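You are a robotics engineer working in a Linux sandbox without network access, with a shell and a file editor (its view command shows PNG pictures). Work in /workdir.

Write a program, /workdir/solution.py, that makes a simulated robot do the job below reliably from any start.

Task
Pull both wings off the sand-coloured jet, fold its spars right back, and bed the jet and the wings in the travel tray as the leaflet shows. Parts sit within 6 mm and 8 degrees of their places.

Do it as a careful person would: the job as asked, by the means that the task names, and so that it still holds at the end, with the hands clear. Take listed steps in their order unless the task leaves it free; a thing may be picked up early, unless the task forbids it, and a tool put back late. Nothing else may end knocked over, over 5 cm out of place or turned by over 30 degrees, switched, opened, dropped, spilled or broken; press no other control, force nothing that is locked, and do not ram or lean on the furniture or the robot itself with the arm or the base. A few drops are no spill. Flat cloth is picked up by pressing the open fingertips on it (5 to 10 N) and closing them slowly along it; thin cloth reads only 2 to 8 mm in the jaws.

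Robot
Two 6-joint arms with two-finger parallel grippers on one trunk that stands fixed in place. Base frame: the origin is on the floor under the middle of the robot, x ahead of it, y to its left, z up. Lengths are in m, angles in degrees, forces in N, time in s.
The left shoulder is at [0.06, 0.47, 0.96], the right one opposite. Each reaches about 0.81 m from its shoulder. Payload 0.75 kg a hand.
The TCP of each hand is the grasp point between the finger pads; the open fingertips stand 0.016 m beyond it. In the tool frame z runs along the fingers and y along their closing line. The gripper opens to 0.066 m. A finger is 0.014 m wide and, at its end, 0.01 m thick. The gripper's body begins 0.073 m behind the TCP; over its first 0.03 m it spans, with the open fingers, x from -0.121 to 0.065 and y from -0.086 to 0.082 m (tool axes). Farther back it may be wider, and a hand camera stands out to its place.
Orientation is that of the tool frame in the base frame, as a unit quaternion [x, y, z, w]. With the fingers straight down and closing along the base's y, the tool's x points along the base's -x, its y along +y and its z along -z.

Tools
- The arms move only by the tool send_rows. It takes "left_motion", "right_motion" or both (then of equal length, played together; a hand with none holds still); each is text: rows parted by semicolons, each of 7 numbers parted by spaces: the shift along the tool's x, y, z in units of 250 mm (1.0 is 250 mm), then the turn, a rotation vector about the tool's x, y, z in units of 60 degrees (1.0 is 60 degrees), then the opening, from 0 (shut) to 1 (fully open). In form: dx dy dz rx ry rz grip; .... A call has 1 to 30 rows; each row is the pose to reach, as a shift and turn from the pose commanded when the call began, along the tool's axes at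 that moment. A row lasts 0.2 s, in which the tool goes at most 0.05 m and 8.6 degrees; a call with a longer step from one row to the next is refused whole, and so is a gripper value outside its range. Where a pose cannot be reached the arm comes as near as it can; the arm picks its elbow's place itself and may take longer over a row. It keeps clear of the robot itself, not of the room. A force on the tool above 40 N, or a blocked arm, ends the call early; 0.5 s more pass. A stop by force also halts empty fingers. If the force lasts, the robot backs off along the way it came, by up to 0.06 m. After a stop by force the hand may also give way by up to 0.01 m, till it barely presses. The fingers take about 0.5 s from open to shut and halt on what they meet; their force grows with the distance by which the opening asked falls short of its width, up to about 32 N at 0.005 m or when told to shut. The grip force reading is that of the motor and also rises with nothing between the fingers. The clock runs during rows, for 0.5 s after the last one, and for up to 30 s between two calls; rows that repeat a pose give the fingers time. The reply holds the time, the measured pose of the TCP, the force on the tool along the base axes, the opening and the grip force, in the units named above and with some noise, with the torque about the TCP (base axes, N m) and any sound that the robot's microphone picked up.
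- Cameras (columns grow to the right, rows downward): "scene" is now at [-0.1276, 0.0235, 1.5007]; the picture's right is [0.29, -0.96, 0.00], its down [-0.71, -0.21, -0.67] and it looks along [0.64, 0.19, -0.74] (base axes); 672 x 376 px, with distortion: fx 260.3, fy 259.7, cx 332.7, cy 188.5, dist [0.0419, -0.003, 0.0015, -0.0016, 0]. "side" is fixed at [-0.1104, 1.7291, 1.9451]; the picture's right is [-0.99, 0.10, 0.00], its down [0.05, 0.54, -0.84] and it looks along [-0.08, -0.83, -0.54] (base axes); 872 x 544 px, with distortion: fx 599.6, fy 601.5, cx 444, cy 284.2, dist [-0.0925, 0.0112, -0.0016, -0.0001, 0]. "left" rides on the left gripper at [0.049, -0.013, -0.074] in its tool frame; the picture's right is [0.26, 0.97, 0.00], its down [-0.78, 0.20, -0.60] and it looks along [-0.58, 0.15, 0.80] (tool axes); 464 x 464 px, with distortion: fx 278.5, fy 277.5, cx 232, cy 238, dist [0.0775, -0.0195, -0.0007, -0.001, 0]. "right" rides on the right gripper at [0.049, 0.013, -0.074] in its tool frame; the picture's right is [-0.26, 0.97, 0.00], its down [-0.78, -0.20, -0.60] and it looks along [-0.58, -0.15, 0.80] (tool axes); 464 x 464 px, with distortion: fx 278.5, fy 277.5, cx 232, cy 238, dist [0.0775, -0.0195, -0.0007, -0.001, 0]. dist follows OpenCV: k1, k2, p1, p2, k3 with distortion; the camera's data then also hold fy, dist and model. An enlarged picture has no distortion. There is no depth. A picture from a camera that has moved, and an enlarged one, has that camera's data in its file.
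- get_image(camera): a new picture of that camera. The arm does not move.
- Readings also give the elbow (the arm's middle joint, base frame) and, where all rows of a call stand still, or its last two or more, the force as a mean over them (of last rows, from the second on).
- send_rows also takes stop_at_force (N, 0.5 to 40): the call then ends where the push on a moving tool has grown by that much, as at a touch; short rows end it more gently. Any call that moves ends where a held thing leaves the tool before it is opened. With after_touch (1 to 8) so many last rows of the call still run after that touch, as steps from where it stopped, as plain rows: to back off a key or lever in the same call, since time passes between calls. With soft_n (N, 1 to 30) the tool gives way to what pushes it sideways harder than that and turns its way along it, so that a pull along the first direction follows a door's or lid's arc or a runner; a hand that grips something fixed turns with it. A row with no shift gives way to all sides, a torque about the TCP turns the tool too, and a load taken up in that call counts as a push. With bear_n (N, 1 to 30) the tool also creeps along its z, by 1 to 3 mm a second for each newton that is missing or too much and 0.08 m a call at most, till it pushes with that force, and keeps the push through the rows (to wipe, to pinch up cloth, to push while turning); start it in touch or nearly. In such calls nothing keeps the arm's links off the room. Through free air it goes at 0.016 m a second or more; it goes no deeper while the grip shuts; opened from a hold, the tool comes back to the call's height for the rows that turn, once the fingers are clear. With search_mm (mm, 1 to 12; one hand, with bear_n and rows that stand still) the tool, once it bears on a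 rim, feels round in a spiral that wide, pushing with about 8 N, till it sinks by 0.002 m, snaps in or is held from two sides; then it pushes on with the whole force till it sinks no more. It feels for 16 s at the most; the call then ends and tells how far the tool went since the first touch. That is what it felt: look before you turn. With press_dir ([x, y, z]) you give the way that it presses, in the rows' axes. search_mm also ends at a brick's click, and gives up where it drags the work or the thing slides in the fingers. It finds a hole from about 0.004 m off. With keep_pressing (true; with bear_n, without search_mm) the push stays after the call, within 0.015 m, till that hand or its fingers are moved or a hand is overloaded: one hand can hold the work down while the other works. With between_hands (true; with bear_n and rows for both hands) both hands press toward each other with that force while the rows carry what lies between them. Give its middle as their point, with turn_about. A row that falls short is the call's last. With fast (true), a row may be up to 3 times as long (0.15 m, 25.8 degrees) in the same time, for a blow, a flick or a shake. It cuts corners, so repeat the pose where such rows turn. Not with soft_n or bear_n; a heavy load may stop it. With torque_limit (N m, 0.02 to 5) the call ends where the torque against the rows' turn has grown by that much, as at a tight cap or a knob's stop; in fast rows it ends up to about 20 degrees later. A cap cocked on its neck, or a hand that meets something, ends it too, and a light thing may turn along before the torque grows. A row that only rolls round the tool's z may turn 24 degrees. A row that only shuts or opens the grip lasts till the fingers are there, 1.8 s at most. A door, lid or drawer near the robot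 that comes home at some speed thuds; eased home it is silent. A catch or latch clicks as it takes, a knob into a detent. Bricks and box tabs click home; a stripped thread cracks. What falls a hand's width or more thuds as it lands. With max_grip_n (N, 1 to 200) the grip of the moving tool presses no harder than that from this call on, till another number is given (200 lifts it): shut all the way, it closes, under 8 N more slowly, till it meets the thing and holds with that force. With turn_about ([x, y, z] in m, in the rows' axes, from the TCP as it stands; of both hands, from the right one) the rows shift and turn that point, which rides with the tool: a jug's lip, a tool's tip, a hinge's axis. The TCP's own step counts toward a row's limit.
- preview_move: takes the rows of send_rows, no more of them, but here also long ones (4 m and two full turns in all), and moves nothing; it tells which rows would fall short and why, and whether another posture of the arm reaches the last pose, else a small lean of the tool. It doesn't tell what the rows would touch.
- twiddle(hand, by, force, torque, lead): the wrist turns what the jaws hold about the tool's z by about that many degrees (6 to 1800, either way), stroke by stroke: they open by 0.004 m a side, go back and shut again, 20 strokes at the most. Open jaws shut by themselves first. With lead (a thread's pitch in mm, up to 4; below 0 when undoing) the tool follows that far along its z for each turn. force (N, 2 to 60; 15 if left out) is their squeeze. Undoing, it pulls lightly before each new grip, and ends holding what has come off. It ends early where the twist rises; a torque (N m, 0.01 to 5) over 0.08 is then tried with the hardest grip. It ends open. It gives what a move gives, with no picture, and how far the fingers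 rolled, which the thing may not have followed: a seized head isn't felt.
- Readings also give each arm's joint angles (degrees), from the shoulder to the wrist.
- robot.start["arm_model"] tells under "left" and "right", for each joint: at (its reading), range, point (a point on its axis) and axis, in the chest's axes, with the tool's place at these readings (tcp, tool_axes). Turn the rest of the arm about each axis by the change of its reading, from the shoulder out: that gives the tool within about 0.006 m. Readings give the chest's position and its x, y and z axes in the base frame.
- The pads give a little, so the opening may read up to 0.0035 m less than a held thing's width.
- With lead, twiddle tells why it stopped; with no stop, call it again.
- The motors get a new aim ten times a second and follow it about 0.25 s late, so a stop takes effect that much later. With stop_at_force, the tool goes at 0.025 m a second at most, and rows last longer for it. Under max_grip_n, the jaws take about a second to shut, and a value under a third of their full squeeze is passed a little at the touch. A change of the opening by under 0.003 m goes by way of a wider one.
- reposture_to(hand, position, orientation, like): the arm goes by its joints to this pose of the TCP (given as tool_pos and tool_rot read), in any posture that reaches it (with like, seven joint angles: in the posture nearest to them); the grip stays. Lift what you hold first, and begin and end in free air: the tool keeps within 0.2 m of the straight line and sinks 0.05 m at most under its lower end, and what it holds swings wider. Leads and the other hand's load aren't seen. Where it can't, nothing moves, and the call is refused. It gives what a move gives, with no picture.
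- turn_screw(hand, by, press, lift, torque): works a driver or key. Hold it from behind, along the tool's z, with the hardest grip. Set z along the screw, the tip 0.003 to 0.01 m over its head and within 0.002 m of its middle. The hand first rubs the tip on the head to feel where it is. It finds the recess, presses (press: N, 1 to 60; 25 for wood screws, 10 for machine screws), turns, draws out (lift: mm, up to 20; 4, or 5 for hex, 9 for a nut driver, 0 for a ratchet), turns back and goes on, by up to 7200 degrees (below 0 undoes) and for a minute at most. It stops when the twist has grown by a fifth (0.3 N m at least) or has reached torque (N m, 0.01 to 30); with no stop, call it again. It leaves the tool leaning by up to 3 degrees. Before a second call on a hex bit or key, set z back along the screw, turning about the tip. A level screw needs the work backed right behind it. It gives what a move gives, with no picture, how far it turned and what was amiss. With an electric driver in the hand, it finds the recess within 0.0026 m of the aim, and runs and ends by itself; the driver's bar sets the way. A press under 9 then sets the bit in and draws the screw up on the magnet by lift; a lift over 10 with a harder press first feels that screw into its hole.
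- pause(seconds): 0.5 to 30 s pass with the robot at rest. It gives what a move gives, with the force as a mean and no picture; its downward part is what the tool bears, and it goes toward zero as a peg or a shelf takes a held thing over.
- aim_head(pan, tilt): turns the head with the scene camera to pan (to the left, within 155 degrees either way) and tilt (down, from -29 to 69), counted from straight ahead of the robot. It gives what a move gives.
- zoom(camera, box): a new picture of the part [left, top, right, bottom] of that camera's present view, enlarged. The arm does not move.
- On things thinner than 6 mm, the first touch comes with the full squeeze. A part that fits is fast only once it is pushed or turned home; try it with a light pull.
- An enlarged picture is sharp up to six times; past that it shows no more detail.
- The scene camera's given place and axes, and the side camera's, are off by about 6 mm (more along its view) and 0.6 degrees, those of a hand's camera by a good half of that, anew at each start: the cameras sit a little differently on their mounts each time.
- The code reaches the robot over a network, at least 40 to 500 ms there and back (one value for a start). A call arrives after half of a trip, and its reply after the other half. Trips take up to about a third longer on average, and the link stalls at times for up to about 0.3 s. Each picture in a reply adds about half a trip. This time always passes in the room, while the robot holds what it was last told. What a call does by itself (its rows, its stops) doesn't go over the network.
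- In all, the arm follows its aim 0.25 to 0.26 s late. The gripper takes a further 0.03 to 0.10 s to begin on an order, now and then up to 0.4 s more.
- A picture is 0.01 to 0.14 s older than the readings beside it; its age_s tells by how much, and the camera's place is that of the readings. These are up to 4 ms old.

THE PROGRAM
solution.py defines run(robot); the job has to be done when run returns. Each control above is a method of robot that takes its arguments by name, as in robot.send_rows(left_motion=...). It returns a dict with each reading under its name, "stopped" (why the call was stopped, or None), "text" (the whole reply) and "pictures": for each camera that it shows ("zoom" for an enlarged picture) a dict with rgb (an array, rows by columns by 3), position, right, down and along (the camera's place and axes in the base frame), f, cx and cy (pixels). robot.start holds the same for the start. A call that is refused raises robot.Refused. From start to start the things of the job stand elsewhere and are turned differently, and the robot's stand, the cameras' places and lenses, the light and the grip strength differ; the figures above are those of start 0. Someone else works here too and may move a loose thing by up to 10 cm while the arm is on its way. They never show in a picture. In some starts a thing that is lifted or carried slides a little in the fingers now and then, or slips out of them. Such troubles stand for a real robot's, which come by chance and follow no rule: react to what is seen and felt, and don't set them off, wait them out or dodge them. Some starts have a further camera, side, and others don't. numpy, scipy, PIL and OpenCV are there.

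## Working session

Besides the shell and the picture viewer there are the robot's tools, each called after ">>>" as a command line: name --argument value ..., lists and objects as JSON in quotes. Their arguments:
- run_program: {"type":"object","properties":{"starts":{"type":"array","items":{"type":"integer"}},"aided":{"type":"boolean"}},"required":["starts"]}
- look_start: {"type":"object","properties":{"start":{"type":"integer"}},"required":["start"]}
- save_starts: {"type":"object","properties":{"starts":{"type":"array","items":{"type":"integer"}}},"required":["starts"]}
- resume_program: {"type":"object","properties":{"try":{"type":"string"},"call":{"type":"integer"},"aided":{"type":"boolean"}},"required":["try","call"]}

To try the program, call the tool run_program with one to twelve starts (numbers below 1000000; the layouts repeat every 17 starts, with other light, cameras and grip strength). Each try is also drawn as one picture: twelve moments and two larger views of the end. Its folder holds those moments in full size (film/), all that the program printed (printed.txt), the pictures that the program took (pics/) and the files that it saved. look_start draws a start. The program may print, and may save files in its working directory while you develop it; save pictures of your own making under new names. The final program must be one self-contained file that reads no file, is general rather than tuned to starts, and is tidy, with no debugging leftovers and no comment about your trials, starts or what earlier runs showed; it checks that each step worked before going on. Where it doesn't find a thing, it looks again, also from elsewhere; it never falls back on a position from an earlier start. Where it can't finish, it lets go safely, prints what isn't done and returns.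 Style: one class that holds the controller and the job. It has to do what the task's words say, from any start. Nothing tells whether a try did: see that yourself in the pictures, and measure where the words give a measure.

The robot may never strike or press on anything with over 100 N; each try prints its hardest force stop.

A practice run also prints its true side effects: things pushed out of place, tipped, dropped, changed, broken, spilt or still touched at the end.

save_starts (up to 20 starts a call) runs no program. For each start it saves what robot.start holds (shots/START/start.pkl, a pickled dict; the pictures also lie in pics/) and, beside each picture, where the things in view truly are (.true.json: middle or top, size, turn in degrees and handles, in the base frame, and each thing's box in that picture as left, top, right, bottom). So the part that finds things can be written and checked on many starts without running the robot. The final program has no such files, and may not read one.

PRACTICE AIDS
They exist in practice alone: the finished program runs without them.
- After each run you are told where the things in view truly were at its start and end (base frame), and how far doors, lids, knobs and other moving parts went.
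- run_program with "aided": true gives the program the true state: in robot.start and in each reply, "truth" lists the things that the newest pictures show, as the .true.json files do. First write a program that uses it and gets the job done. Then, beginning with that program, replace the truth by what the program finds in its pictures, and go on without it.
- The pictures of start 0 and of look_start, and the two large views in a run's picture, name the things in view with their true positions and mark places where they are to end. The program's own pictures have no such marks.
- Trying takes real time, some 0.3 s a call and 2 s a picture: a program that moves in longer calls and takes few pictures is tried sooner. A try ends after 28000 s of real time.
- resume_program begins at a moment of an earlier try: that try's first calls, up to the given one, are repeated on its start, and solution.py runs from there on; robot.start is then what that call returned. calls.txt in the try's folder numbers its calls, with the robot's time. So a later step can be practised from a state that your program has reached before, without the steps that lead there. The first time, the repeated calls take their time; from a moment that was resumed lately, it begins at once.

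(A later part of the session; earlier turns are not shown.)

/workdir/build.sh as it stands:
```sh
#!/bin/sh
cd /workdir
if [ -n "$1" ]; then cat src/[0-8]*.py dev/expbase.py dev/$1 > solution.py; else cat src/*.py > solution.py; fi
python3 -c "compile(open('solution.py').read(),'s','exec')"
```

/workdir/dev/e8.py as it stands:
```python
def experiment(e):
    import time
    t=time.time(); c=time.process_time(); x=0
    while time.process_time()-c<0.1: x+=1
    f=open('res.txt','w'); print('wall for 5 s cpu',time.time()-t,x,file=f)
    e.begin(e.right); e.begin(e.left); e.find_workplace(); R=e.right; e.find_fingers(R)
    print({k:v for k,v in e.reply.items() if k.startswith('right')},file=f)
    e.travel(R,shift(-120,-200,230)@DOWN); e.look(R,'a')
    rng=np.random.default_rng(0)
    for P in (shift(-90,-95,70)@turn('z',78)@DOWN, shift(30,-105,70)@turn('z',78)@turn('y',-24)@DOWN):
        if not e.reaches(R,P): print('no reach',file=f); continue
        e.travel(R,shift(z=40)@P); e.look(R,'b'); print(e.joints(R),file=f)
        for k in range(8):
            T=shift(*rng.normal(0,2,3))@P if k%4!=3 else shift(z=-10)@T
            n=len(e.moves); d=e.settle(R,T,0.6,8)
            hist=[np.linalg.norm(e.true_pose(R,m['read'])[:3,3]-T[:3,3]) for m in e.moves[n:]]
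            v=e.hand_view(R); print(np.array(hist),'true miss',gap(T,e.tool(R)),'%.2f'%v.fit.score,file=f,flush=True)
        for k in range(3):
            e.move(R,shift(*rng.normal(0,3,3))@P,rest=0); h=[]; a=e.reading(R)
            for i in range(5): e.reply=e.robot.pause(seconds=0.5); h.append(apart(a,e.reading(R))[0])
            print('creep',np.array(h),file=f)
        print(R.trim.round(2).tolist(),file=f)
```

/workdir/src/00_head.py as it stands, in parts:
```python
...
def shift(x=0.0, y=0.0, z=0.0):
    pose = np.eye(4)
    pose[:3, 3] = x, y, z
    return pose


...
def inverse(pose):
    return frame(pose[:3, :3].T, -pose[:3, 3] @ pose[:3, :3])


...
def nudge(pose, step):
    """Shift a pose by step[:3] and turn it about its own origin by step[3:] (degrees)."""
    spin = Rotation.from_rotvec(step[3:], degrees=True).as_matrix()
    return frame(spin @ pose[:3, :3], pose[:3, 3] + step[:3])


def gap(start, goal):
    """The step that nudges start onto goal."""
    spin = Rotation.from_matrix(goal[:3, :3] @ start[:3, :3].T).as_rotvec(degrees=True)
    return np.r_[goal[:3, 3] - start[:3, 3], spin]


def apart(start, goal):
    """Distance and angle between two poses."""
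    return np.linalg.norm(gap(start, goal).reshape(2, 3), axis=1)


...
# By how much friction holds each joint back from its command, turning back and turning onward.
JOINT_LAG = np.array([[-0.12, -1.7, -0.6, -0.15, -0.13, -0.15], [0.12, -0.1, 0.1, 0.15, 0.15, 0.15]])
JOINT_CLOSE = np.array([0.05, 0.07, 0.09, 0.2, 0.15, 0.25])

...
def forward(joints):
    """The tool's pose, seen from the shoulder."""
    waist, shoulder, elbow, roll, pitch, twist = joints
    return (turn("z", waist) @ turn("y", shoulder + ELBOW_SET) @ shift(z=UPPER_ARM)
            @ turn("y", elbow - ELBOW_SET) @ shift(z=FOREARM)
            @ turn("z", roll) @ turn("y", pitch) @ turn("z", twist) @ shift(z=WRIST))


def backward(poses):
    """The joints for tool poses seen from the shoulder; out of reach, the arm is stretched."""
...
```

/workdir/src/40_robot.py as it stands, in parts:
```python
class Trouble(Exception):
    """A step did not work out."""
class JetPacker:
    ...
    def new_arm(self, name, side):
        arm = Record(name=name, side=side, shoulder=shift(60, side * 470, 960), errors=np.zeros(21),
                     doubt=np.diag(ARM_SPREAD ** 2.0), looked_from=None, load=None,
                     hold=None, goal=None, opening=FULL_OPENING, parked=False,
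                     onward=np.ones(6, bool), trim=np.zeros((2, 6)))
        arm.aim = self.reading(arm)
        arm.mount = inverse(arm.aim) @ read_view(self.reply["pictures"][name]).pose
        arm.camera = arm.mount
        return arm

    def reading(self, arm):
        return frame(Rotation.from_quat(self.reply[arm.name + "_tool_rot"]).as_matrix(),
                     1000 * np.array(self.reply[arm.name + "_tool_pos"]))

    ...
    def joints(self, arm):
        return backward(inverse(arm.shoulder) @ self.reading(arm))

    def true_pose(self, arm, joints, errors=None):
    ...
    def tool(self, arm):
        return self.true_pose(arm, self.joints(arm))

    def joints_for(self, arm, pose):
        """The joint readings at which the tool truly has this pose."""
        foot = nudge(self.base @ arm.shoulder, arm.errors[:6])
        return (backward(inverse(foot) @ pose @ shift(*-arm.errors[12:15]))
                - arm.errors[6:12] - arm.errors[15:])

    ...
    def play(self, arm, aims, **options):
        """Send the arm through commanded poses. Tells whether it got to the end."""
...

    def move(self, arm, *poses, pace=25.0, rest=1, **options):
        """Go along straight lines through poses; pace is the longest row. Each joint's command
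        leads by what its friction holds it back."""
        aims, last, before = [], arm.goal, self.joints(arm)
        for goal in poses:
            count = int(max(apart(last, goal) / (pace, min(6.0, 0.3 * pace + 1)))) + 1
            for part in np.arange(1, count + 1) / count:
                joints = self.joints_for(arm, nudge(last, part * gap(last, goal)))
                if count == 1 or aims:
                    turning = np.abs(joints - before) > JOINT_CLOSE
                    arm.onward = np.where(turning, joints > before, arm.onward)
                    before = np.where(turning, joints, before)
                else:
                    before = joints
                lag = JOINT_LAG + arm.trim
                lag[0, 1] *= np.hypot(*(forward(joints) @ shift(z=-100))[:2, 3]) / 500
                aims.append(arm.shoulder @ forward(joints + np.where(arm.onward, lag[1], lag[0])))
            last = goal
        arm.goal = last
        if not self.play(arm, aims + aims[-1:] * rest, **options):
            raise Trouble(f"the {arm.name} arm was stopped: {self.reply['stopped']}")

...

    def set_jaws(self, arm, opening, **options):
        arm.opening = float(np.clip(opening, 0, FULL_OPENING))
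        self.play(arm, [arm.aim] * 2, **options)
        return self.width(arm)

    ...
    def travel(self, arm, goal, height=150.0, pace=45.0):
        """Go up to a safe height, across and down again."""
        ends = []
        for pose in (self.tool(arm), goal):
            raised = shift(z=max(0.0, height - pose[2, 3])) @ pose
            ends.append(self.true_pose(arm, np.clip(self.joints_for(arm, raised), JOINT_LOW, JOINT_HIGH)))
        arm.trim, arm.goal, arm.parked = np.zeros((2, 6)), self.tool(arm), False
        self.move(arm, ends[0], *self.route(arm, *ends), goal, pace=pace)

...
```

```bash
cd /workdir && python3 - <<'E'
p='src/40_robot.py'; s=open(p).read()
s=s.replace('''        return backward(inverse(arm.shoulder) @ self.reading(arm))
''','''        """The joint readings, refined by the tool's position, which is read more finely."""
        joints = np.delete(self.reply[arm.name + "_joint angles"], 2)
        joints[[0, 3, 5]] *= -arm.side
        spots = np.array([(arm.shoulder @ forward(joints + change))[:3, 3] for change in np.eye(7, 6, -1)])
        return joints + np.linalg.pinv((spots[1:] - spots[0]).T) @ (self.reading(arm)[:3, 3] - spots[0])
''')
a=s.index('    def move(self'); b=s.index('    def set_jaws')
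s=s[:a]+'''    def move(self, arm, *poses, pace=25.0, **options):
        """Go along straight lines through poses; pace is the longest row. The command of a turning
        joint leads by its friction, and that of a resting joint only by its sag, or it would creep."""
        def command(joints, sense):
            lag = JOINT_LAG + arm.trim
            lag[:, 1] *= np.hypot(*(forward(joints) @ shift(z=-100))[:2, 3]) / 500
            return arm.shoulder @ forward(joints + lag.mean(0) + sense * (lag[1] - lag[0]) / 2)

        aims, last, before, sense = [], arm.goal, self.joints(arm), np.zeros(6)
        for goal in poses:
            count = int(max(apart(last, goal) / (pace, min(6.0, 0.3 * pace + 1)))) + 1
            for part in np.arange(1, count + 1) / count:
                joints = self.joints_for(arm, nudge(last, part * gap(last, goal)))
                turning = np.abs(joints - before) > JOINT_CLOSE
                sense = np.where(turning, np.sign(joints - before), sense)
                before = np.where(turning, joints, before)
                aims.append(command(joints, sense))
            last = goal
        arm.goal = last
        if not self.play(arm, aims + aims[-1:] * 3 + [command(joints, 0)], **options):
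            raise Trouble(f"the {arm.name} arm was stopped: {self.reply['stopped']}")
        return sense

    def settle(self, arm, pose, within=1.0, tries=6, pace=10.0):
        """Go to a pose and trim the command until the tool is there. Gives the distance left."""
        for _ in range(tries):
            sense = self.move(arm, pose, pace=pace)
            miss = self.joints_for(arm, pose) - self.joints(arm)
            arm.trim = np.clip(arm.trim + 0.7 * miss * [sense < 0, sense > 0], -1.5, 1.5)
            distance, angle = apart(self.tool(arm), pose)
            if distance < within and angle < 0.6 * within + 0.2:
                break
        return distance

'''+s[b:]
s=s.replace("onward=np.ones(6, bool), trim","trim")
s=s.replace("arm.trim, arm.goal, arm.parked = np.zeros((2, 6)), self.tool(arm), False","arm.trim, arm.goal, arm.parked = arm.trim / 2, self.tool(arm), False")
open(p,'w').write(s)
p='src/00_head.py'; s=open(p).read()
s=s.replace("JOINT_LAG = np.array([[-0.12, -1.7, -0.6, -0.15, -0.13, -0.15], [0.12, -0.1, 0.1, 0.15, 0.15, 0.15]])","JOINT_LAG = np.array([[-0.15, -1.8, -0.75, -0.12, -0.1, -0.15], [0.13, -0.25, -0.1, 0.15, 0.2, 0.15]])")
s=s.replace("JOINT_CLOSE = np.array([0.05, 0.07, 0.09, 0.2, 0.15, 0.25])","JOINT_CLOSE = np.array([0.04, 0.05, 0.07, 0.15, 0.12, 0.2])")
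open(p,'w').write(s)
p='dev/e8.py'; s=open(p).read()
s=s.replace(",rest=0","").replace("range(3)","range(1)")
open(p,'w').write(s)
E
./build.sh e8.py
```

```text
(no output)
```

>>> run_program --starts '[4,16]' --aided true

```text
start 4: the program ran to its end; ended at 194 s after 118 calls; force stops 0; side effects: none; picture: runs/021_start4/film.png
truly, at the start (base frame, m): sand-coloured jet middle [0.497, 0.278, 0.8], turned -133.0 degrees; sand-coloured port wing middle [0.347, 0.118, 0.753], turned -101.0 degrees; sand-coloured starboard wing middle [0.585, 0.119, 0.753], turned -90.0 degrees; travel board middle [0.455, -0.05, 0.747], turned -90.0 degrees; port stub spar middle [0.405, 0.298, 0.797], turned to 0.0 degrees (shut 48.0, open 0.0); travel tray middle [0.435, -0.265, 0.763], turned -90.0 degrees; starboard stub spar middle [0.524, 0.187, 0.797], turned to 0.0 degrees (shut 48.0, open 0.0)
truly, at the end (base frame, m): sand-coloured jet middle [0.497, 0.278, 0.8], turned -133.0 degrees; sand-coloured port wing middle [0.347, 0.118, 0.753], turned -101.0 degrees; sand-coloured starboard wing middle [0.585, 0.119, 0.753], turned -90.0 degrees; travel board middle [0.455, -0.05, 0.747], turned -90.0 degrees; travel tray middle [0.435, -0.265, 0.763], turned -90.0 degrees; travel leaflet middle [0.76, -0.251, 0.873], turned -86.0 degrees; starboard stub spar middle [0.524, 0.187, 0.797], turned to 0.0 degrees (shut 48.0, open 0.0); port stub spar middle [0.405, 0.298, 0.797], turned to 0.0 degrees (shut 48.0, open 0.0)
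truly, parts that move: port stub spar turns from 48 (shut) to 0 (open) degrees: 0 at the start, 0 to 0 on the way, 0 at the end; starboard stub spar turns from 48 (shut) to 0 (open) degrees: 0 at the start, 0 to 0 on the way, 0 at the end
   look 0 a 0.74 n381 [  6.5 -15.3  -0.8   0.1  -0.2   0.1]
   look 1 b 0.67 n388 [ 1.7 -3.1 -1.2  0.  -0.3 -0.1]
   look 2 b 0.81 n280 [ 1.5 -0.5 -0.5 -0.  -0.2 -0.3]

start 16: the program ran to its end; ended at 219 s after 139 calls; force stops 0; side effects: none; picture: runs/021_start16/film.png
truly, at the start (base frame, m): sand-coloured jet middle [0.515, 0.225, 0.8], turned -90.0 degrees; sand-coloured port wing middle [0.395, 0.169, 0.797], turned -90.0 degrees; sand-coloured starboard wing middle [0.635, 0.169, 0.797], turned -90.0 degrees; port stub spar middle [0.434, 0.177, 0.797], turned to 0.0 degrees (shut 48.0, open 0.0); travel tray middle [0.485, -0.215, 0.763], turned -90.0 degrees; travel board middle [0.505, 0.0, 0.747], turned -90.0 degrees
truly, at the end (base frame, m): sand-coloured jet middle [0.515, 0.225, 0.8], turned -90.0 degrees; sand-coloured port wing middle [0.395, 0.169, 0.797], turned -90.0 degrees; sand-coloured starboard wing middle [0.635, 0.169, 0.797], turned -90.0 degrees; travel board middle [0.505, 0.0, 0.747], turned -90.0 degrees; travel tray middle [0.485, -0.215, 0.763], turned -90.0 degrees; port stub spar middle [0.434, 0.177, 0.797], turned to 0.0 degrees (shut 48.0, open 0.0); travel leaflet middle [0.838, -0.213, 0.873], turned -94.0 degrees
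truly, parts that move: port stub spar turns from 48 (shut) to 0 (open) degrees: 0 at the start, 0 to 0 on the way, 0 at the end
   look 0 a 0.77 n334 [-8.8 -0.9  0.8 -0.1 -0.2  0.1]
   look 1 b 0.42 n245 [ 1.3 -1.2 -1.4 -0.5 -0.  -0. ]
   look 2 b 0.59 n205 [ 1.3 -0.6 -2.4 -0.3  0.2 -0.3]
```

```bash
cd /workdir && tail -n +3 runs/021_start4/res.txt runs/021_start16/res.txt | cut -c1-200
```

```text
==> runs/021_start4/res.txt <==
[ 48.9  27.4  91.8  -7.   62.1 -31.2]
[1.9 0.8 1.3 1.4 1.3 0.8 1.4 1.4] true miss [-1.4  0.4 -0.6 -0.1  0.1  0.1] 0.80
[1.4 1.4 1.1 0.6 2.1 1.9 0.9 0.8] true miss [ 0.8  0.   0.1  0.  -0.2  0. ] 0.79
[1.3 0.9 0.8 1.9 0.4] true miss [ 0.4 -0.  -0.1 -0.1 -0.1 -0. ] 0.81
[1.3 0.4] true miss [-0.2 -0.1 -0.4 -0.   0.1 -0.1] 0.85
[1.  1.4 0.7 0.5] true miss [-0.4 -0.3 -0.1 -0.2  0.2  0.1] 0.81
[3.7 0.2] true miss [-0.2 -0.2  0.2  0.   0.   0.1] 0.83
[2.6 1.1 0.4] true miss [ 0.2  0.3 -0.3  0.   0.  -0.1] 0.83
[2.4 3.  2.5 1.5 0.4] true miss [-0.1  0.2  0.2  0.   0.  -0. ] 0.86
creep [0.1 0.2 0.3 0.4 0.5]
[[-0.08, -0.25, -0.12, 0.0, -0.4, -0.07], [0.01, -0.23, 0.06, 0.07, 0.19, 0.2]]
[ 32.1  33.2  84.5  17.2  49.6 -61.6]
[1.1 0.9 0.7 0.5] true miss [-0.2 -0.2 -0.1  0.   0.2 -0.1] 0.82
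[0.9 1.  0.9 1.4 1.1 1.2 1.9 0.5] true miss [-0.1  0.3  0.3 -0.   0.1  0. ] 0.83
[1.8 1.4 0.4] true miss [ 0.4  0.1  0.2 -0.1 -0.  -0. ] 0.81
[2.  1.  0.9 1.3 1.4 0.5] true miss [-0.4  0.  -0.6 -0.   0.2 -0. ] 0.80
[0.5] true miss [ 0.3  0.1 -0.1 -0.1 -0.1 -0.3] 0.82
[1.4 1.7 1.  1.7 1.5 1.2 0.9 0.6] true miss [ 0.1  0.6 -0.3  0.1 -0.1 -0. ] 0.83
[2.8 1.5 0.6] true miss [ 0.1  0.3  0.5  0.1 -0.  -0.1] 0.82
[3.6 1.3 0.4] true miss [-0.2 -0.3 -0.1 -0.   0.1 -0.1] 0.81
creep [0.2 0.4 0.6 0.9 1.2]
[[0.09, -0.33, 0.15, 0.45, 0.15, 0.17], [0.07, -0.23, -0.35, -0.17, -0.52, -0.04]]

==> runs/021_start16/res.txt <==
[ 45.8  41.2  66.7   0.9  75.4 -31.7]
[2.2 4.2 3.2 2.6 3.1 1.7 1.2 0.7] true miss [-0.6 -0.1 -0.9 -0.1  0.   0.2] 0.51
[0.5] true miss [-0.5  0.1 -0.1 -0.2  0.1  0.1] 0.52
[1.1 0.7 1.3 1.3 1.8 2.9 2.5 0.9] true miss [ 0.  -0.8 -0.2 -0.1 -0.   0.1] 0.52
[3.6 3.3 0.6] true miss [-0.  -0.3  0.5 -0.1 -0.   0.2] 0.55
[2.1 0.6 1.2 1.  1.2 0.6 0.4] true miss [ 0.  -0.5 -0.1 -0.1 -0.  -0.1] 0.55
[2.2 2.  1.  3.4 0.5] true miss [ 0.1 -0.3 -0.2 -0.1 -0.1 -0. ] 0.55
[2.3 1.8 1.8 1.5 1.7 1.1 1.4 1.2] true miss [-0.6 -0.7  0.7 -0.3  0.2  0. ] 0.52
[2.1 0.9 0.6] true miss [ 0.5  0.5 -0.1  0.2 -0.2  0. ] 0.58
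creep [0.1 0.2 0.4 0.5 0.7]
[[0.04, -0.29, 0.0, 0.0, -0.1, 0.14], [-0.0, -0.26, -0.0, -0.04, 0.02, -0.05]]
[ 30.9  47.3  58.3  21.   62.1 -54.2]
[2.4 4.6 1.6 1.1 1.6 2.  1.1 4.1] true miss [-2.  -2.3 -3.  -0.4  0.5  0.1] 0.76
[1.3 1.4 1.7 1.1 0.7 0.9 0.2] true miss [-0.  -0.1 -0.2  0.2  0.1  0. ] 0.73
[1.7 2.  1.9 3.3 3.6 2.1 0.6 0.4] true miss [ 0.2 -0.2  0.3  0.   0.  -0. ] 0.75
[2.8 1.8 2.7 1.3 2.  1.5 1.6 2.4] true miss [ 0.7  0.4  1.8  0.1 -0.1  0.1] 0.78
[1.9 3.  0.5] true miss [-0.1  0.6  0.6  0.2  0.   0.1] 0.75
[4.7 1.7 0.7 0.5] true miss [-0.  -0.3 -0.7 -0.  -0.   0. ] 0.72
[2.3 1.3 1.8 1.2 2.1 0.5] true miss [ 0.1 -0.2 -0.3 -0.   0.1 -0. ] 0.69
[1.3 1.  1.2 1.8 1.7 1.2 1.  0.6] true miss [-0.6 -0.1  0.   0.1  0.1  0. ] 0.82
creep [0.2 0.3 0.4 0.6 0.6]
[[-0.05, -0.23, 0.14, 0.2, -0.21, 0.21], [0.08, -0.18, 0.14, 0.15, -0.38, -0.2]]
```

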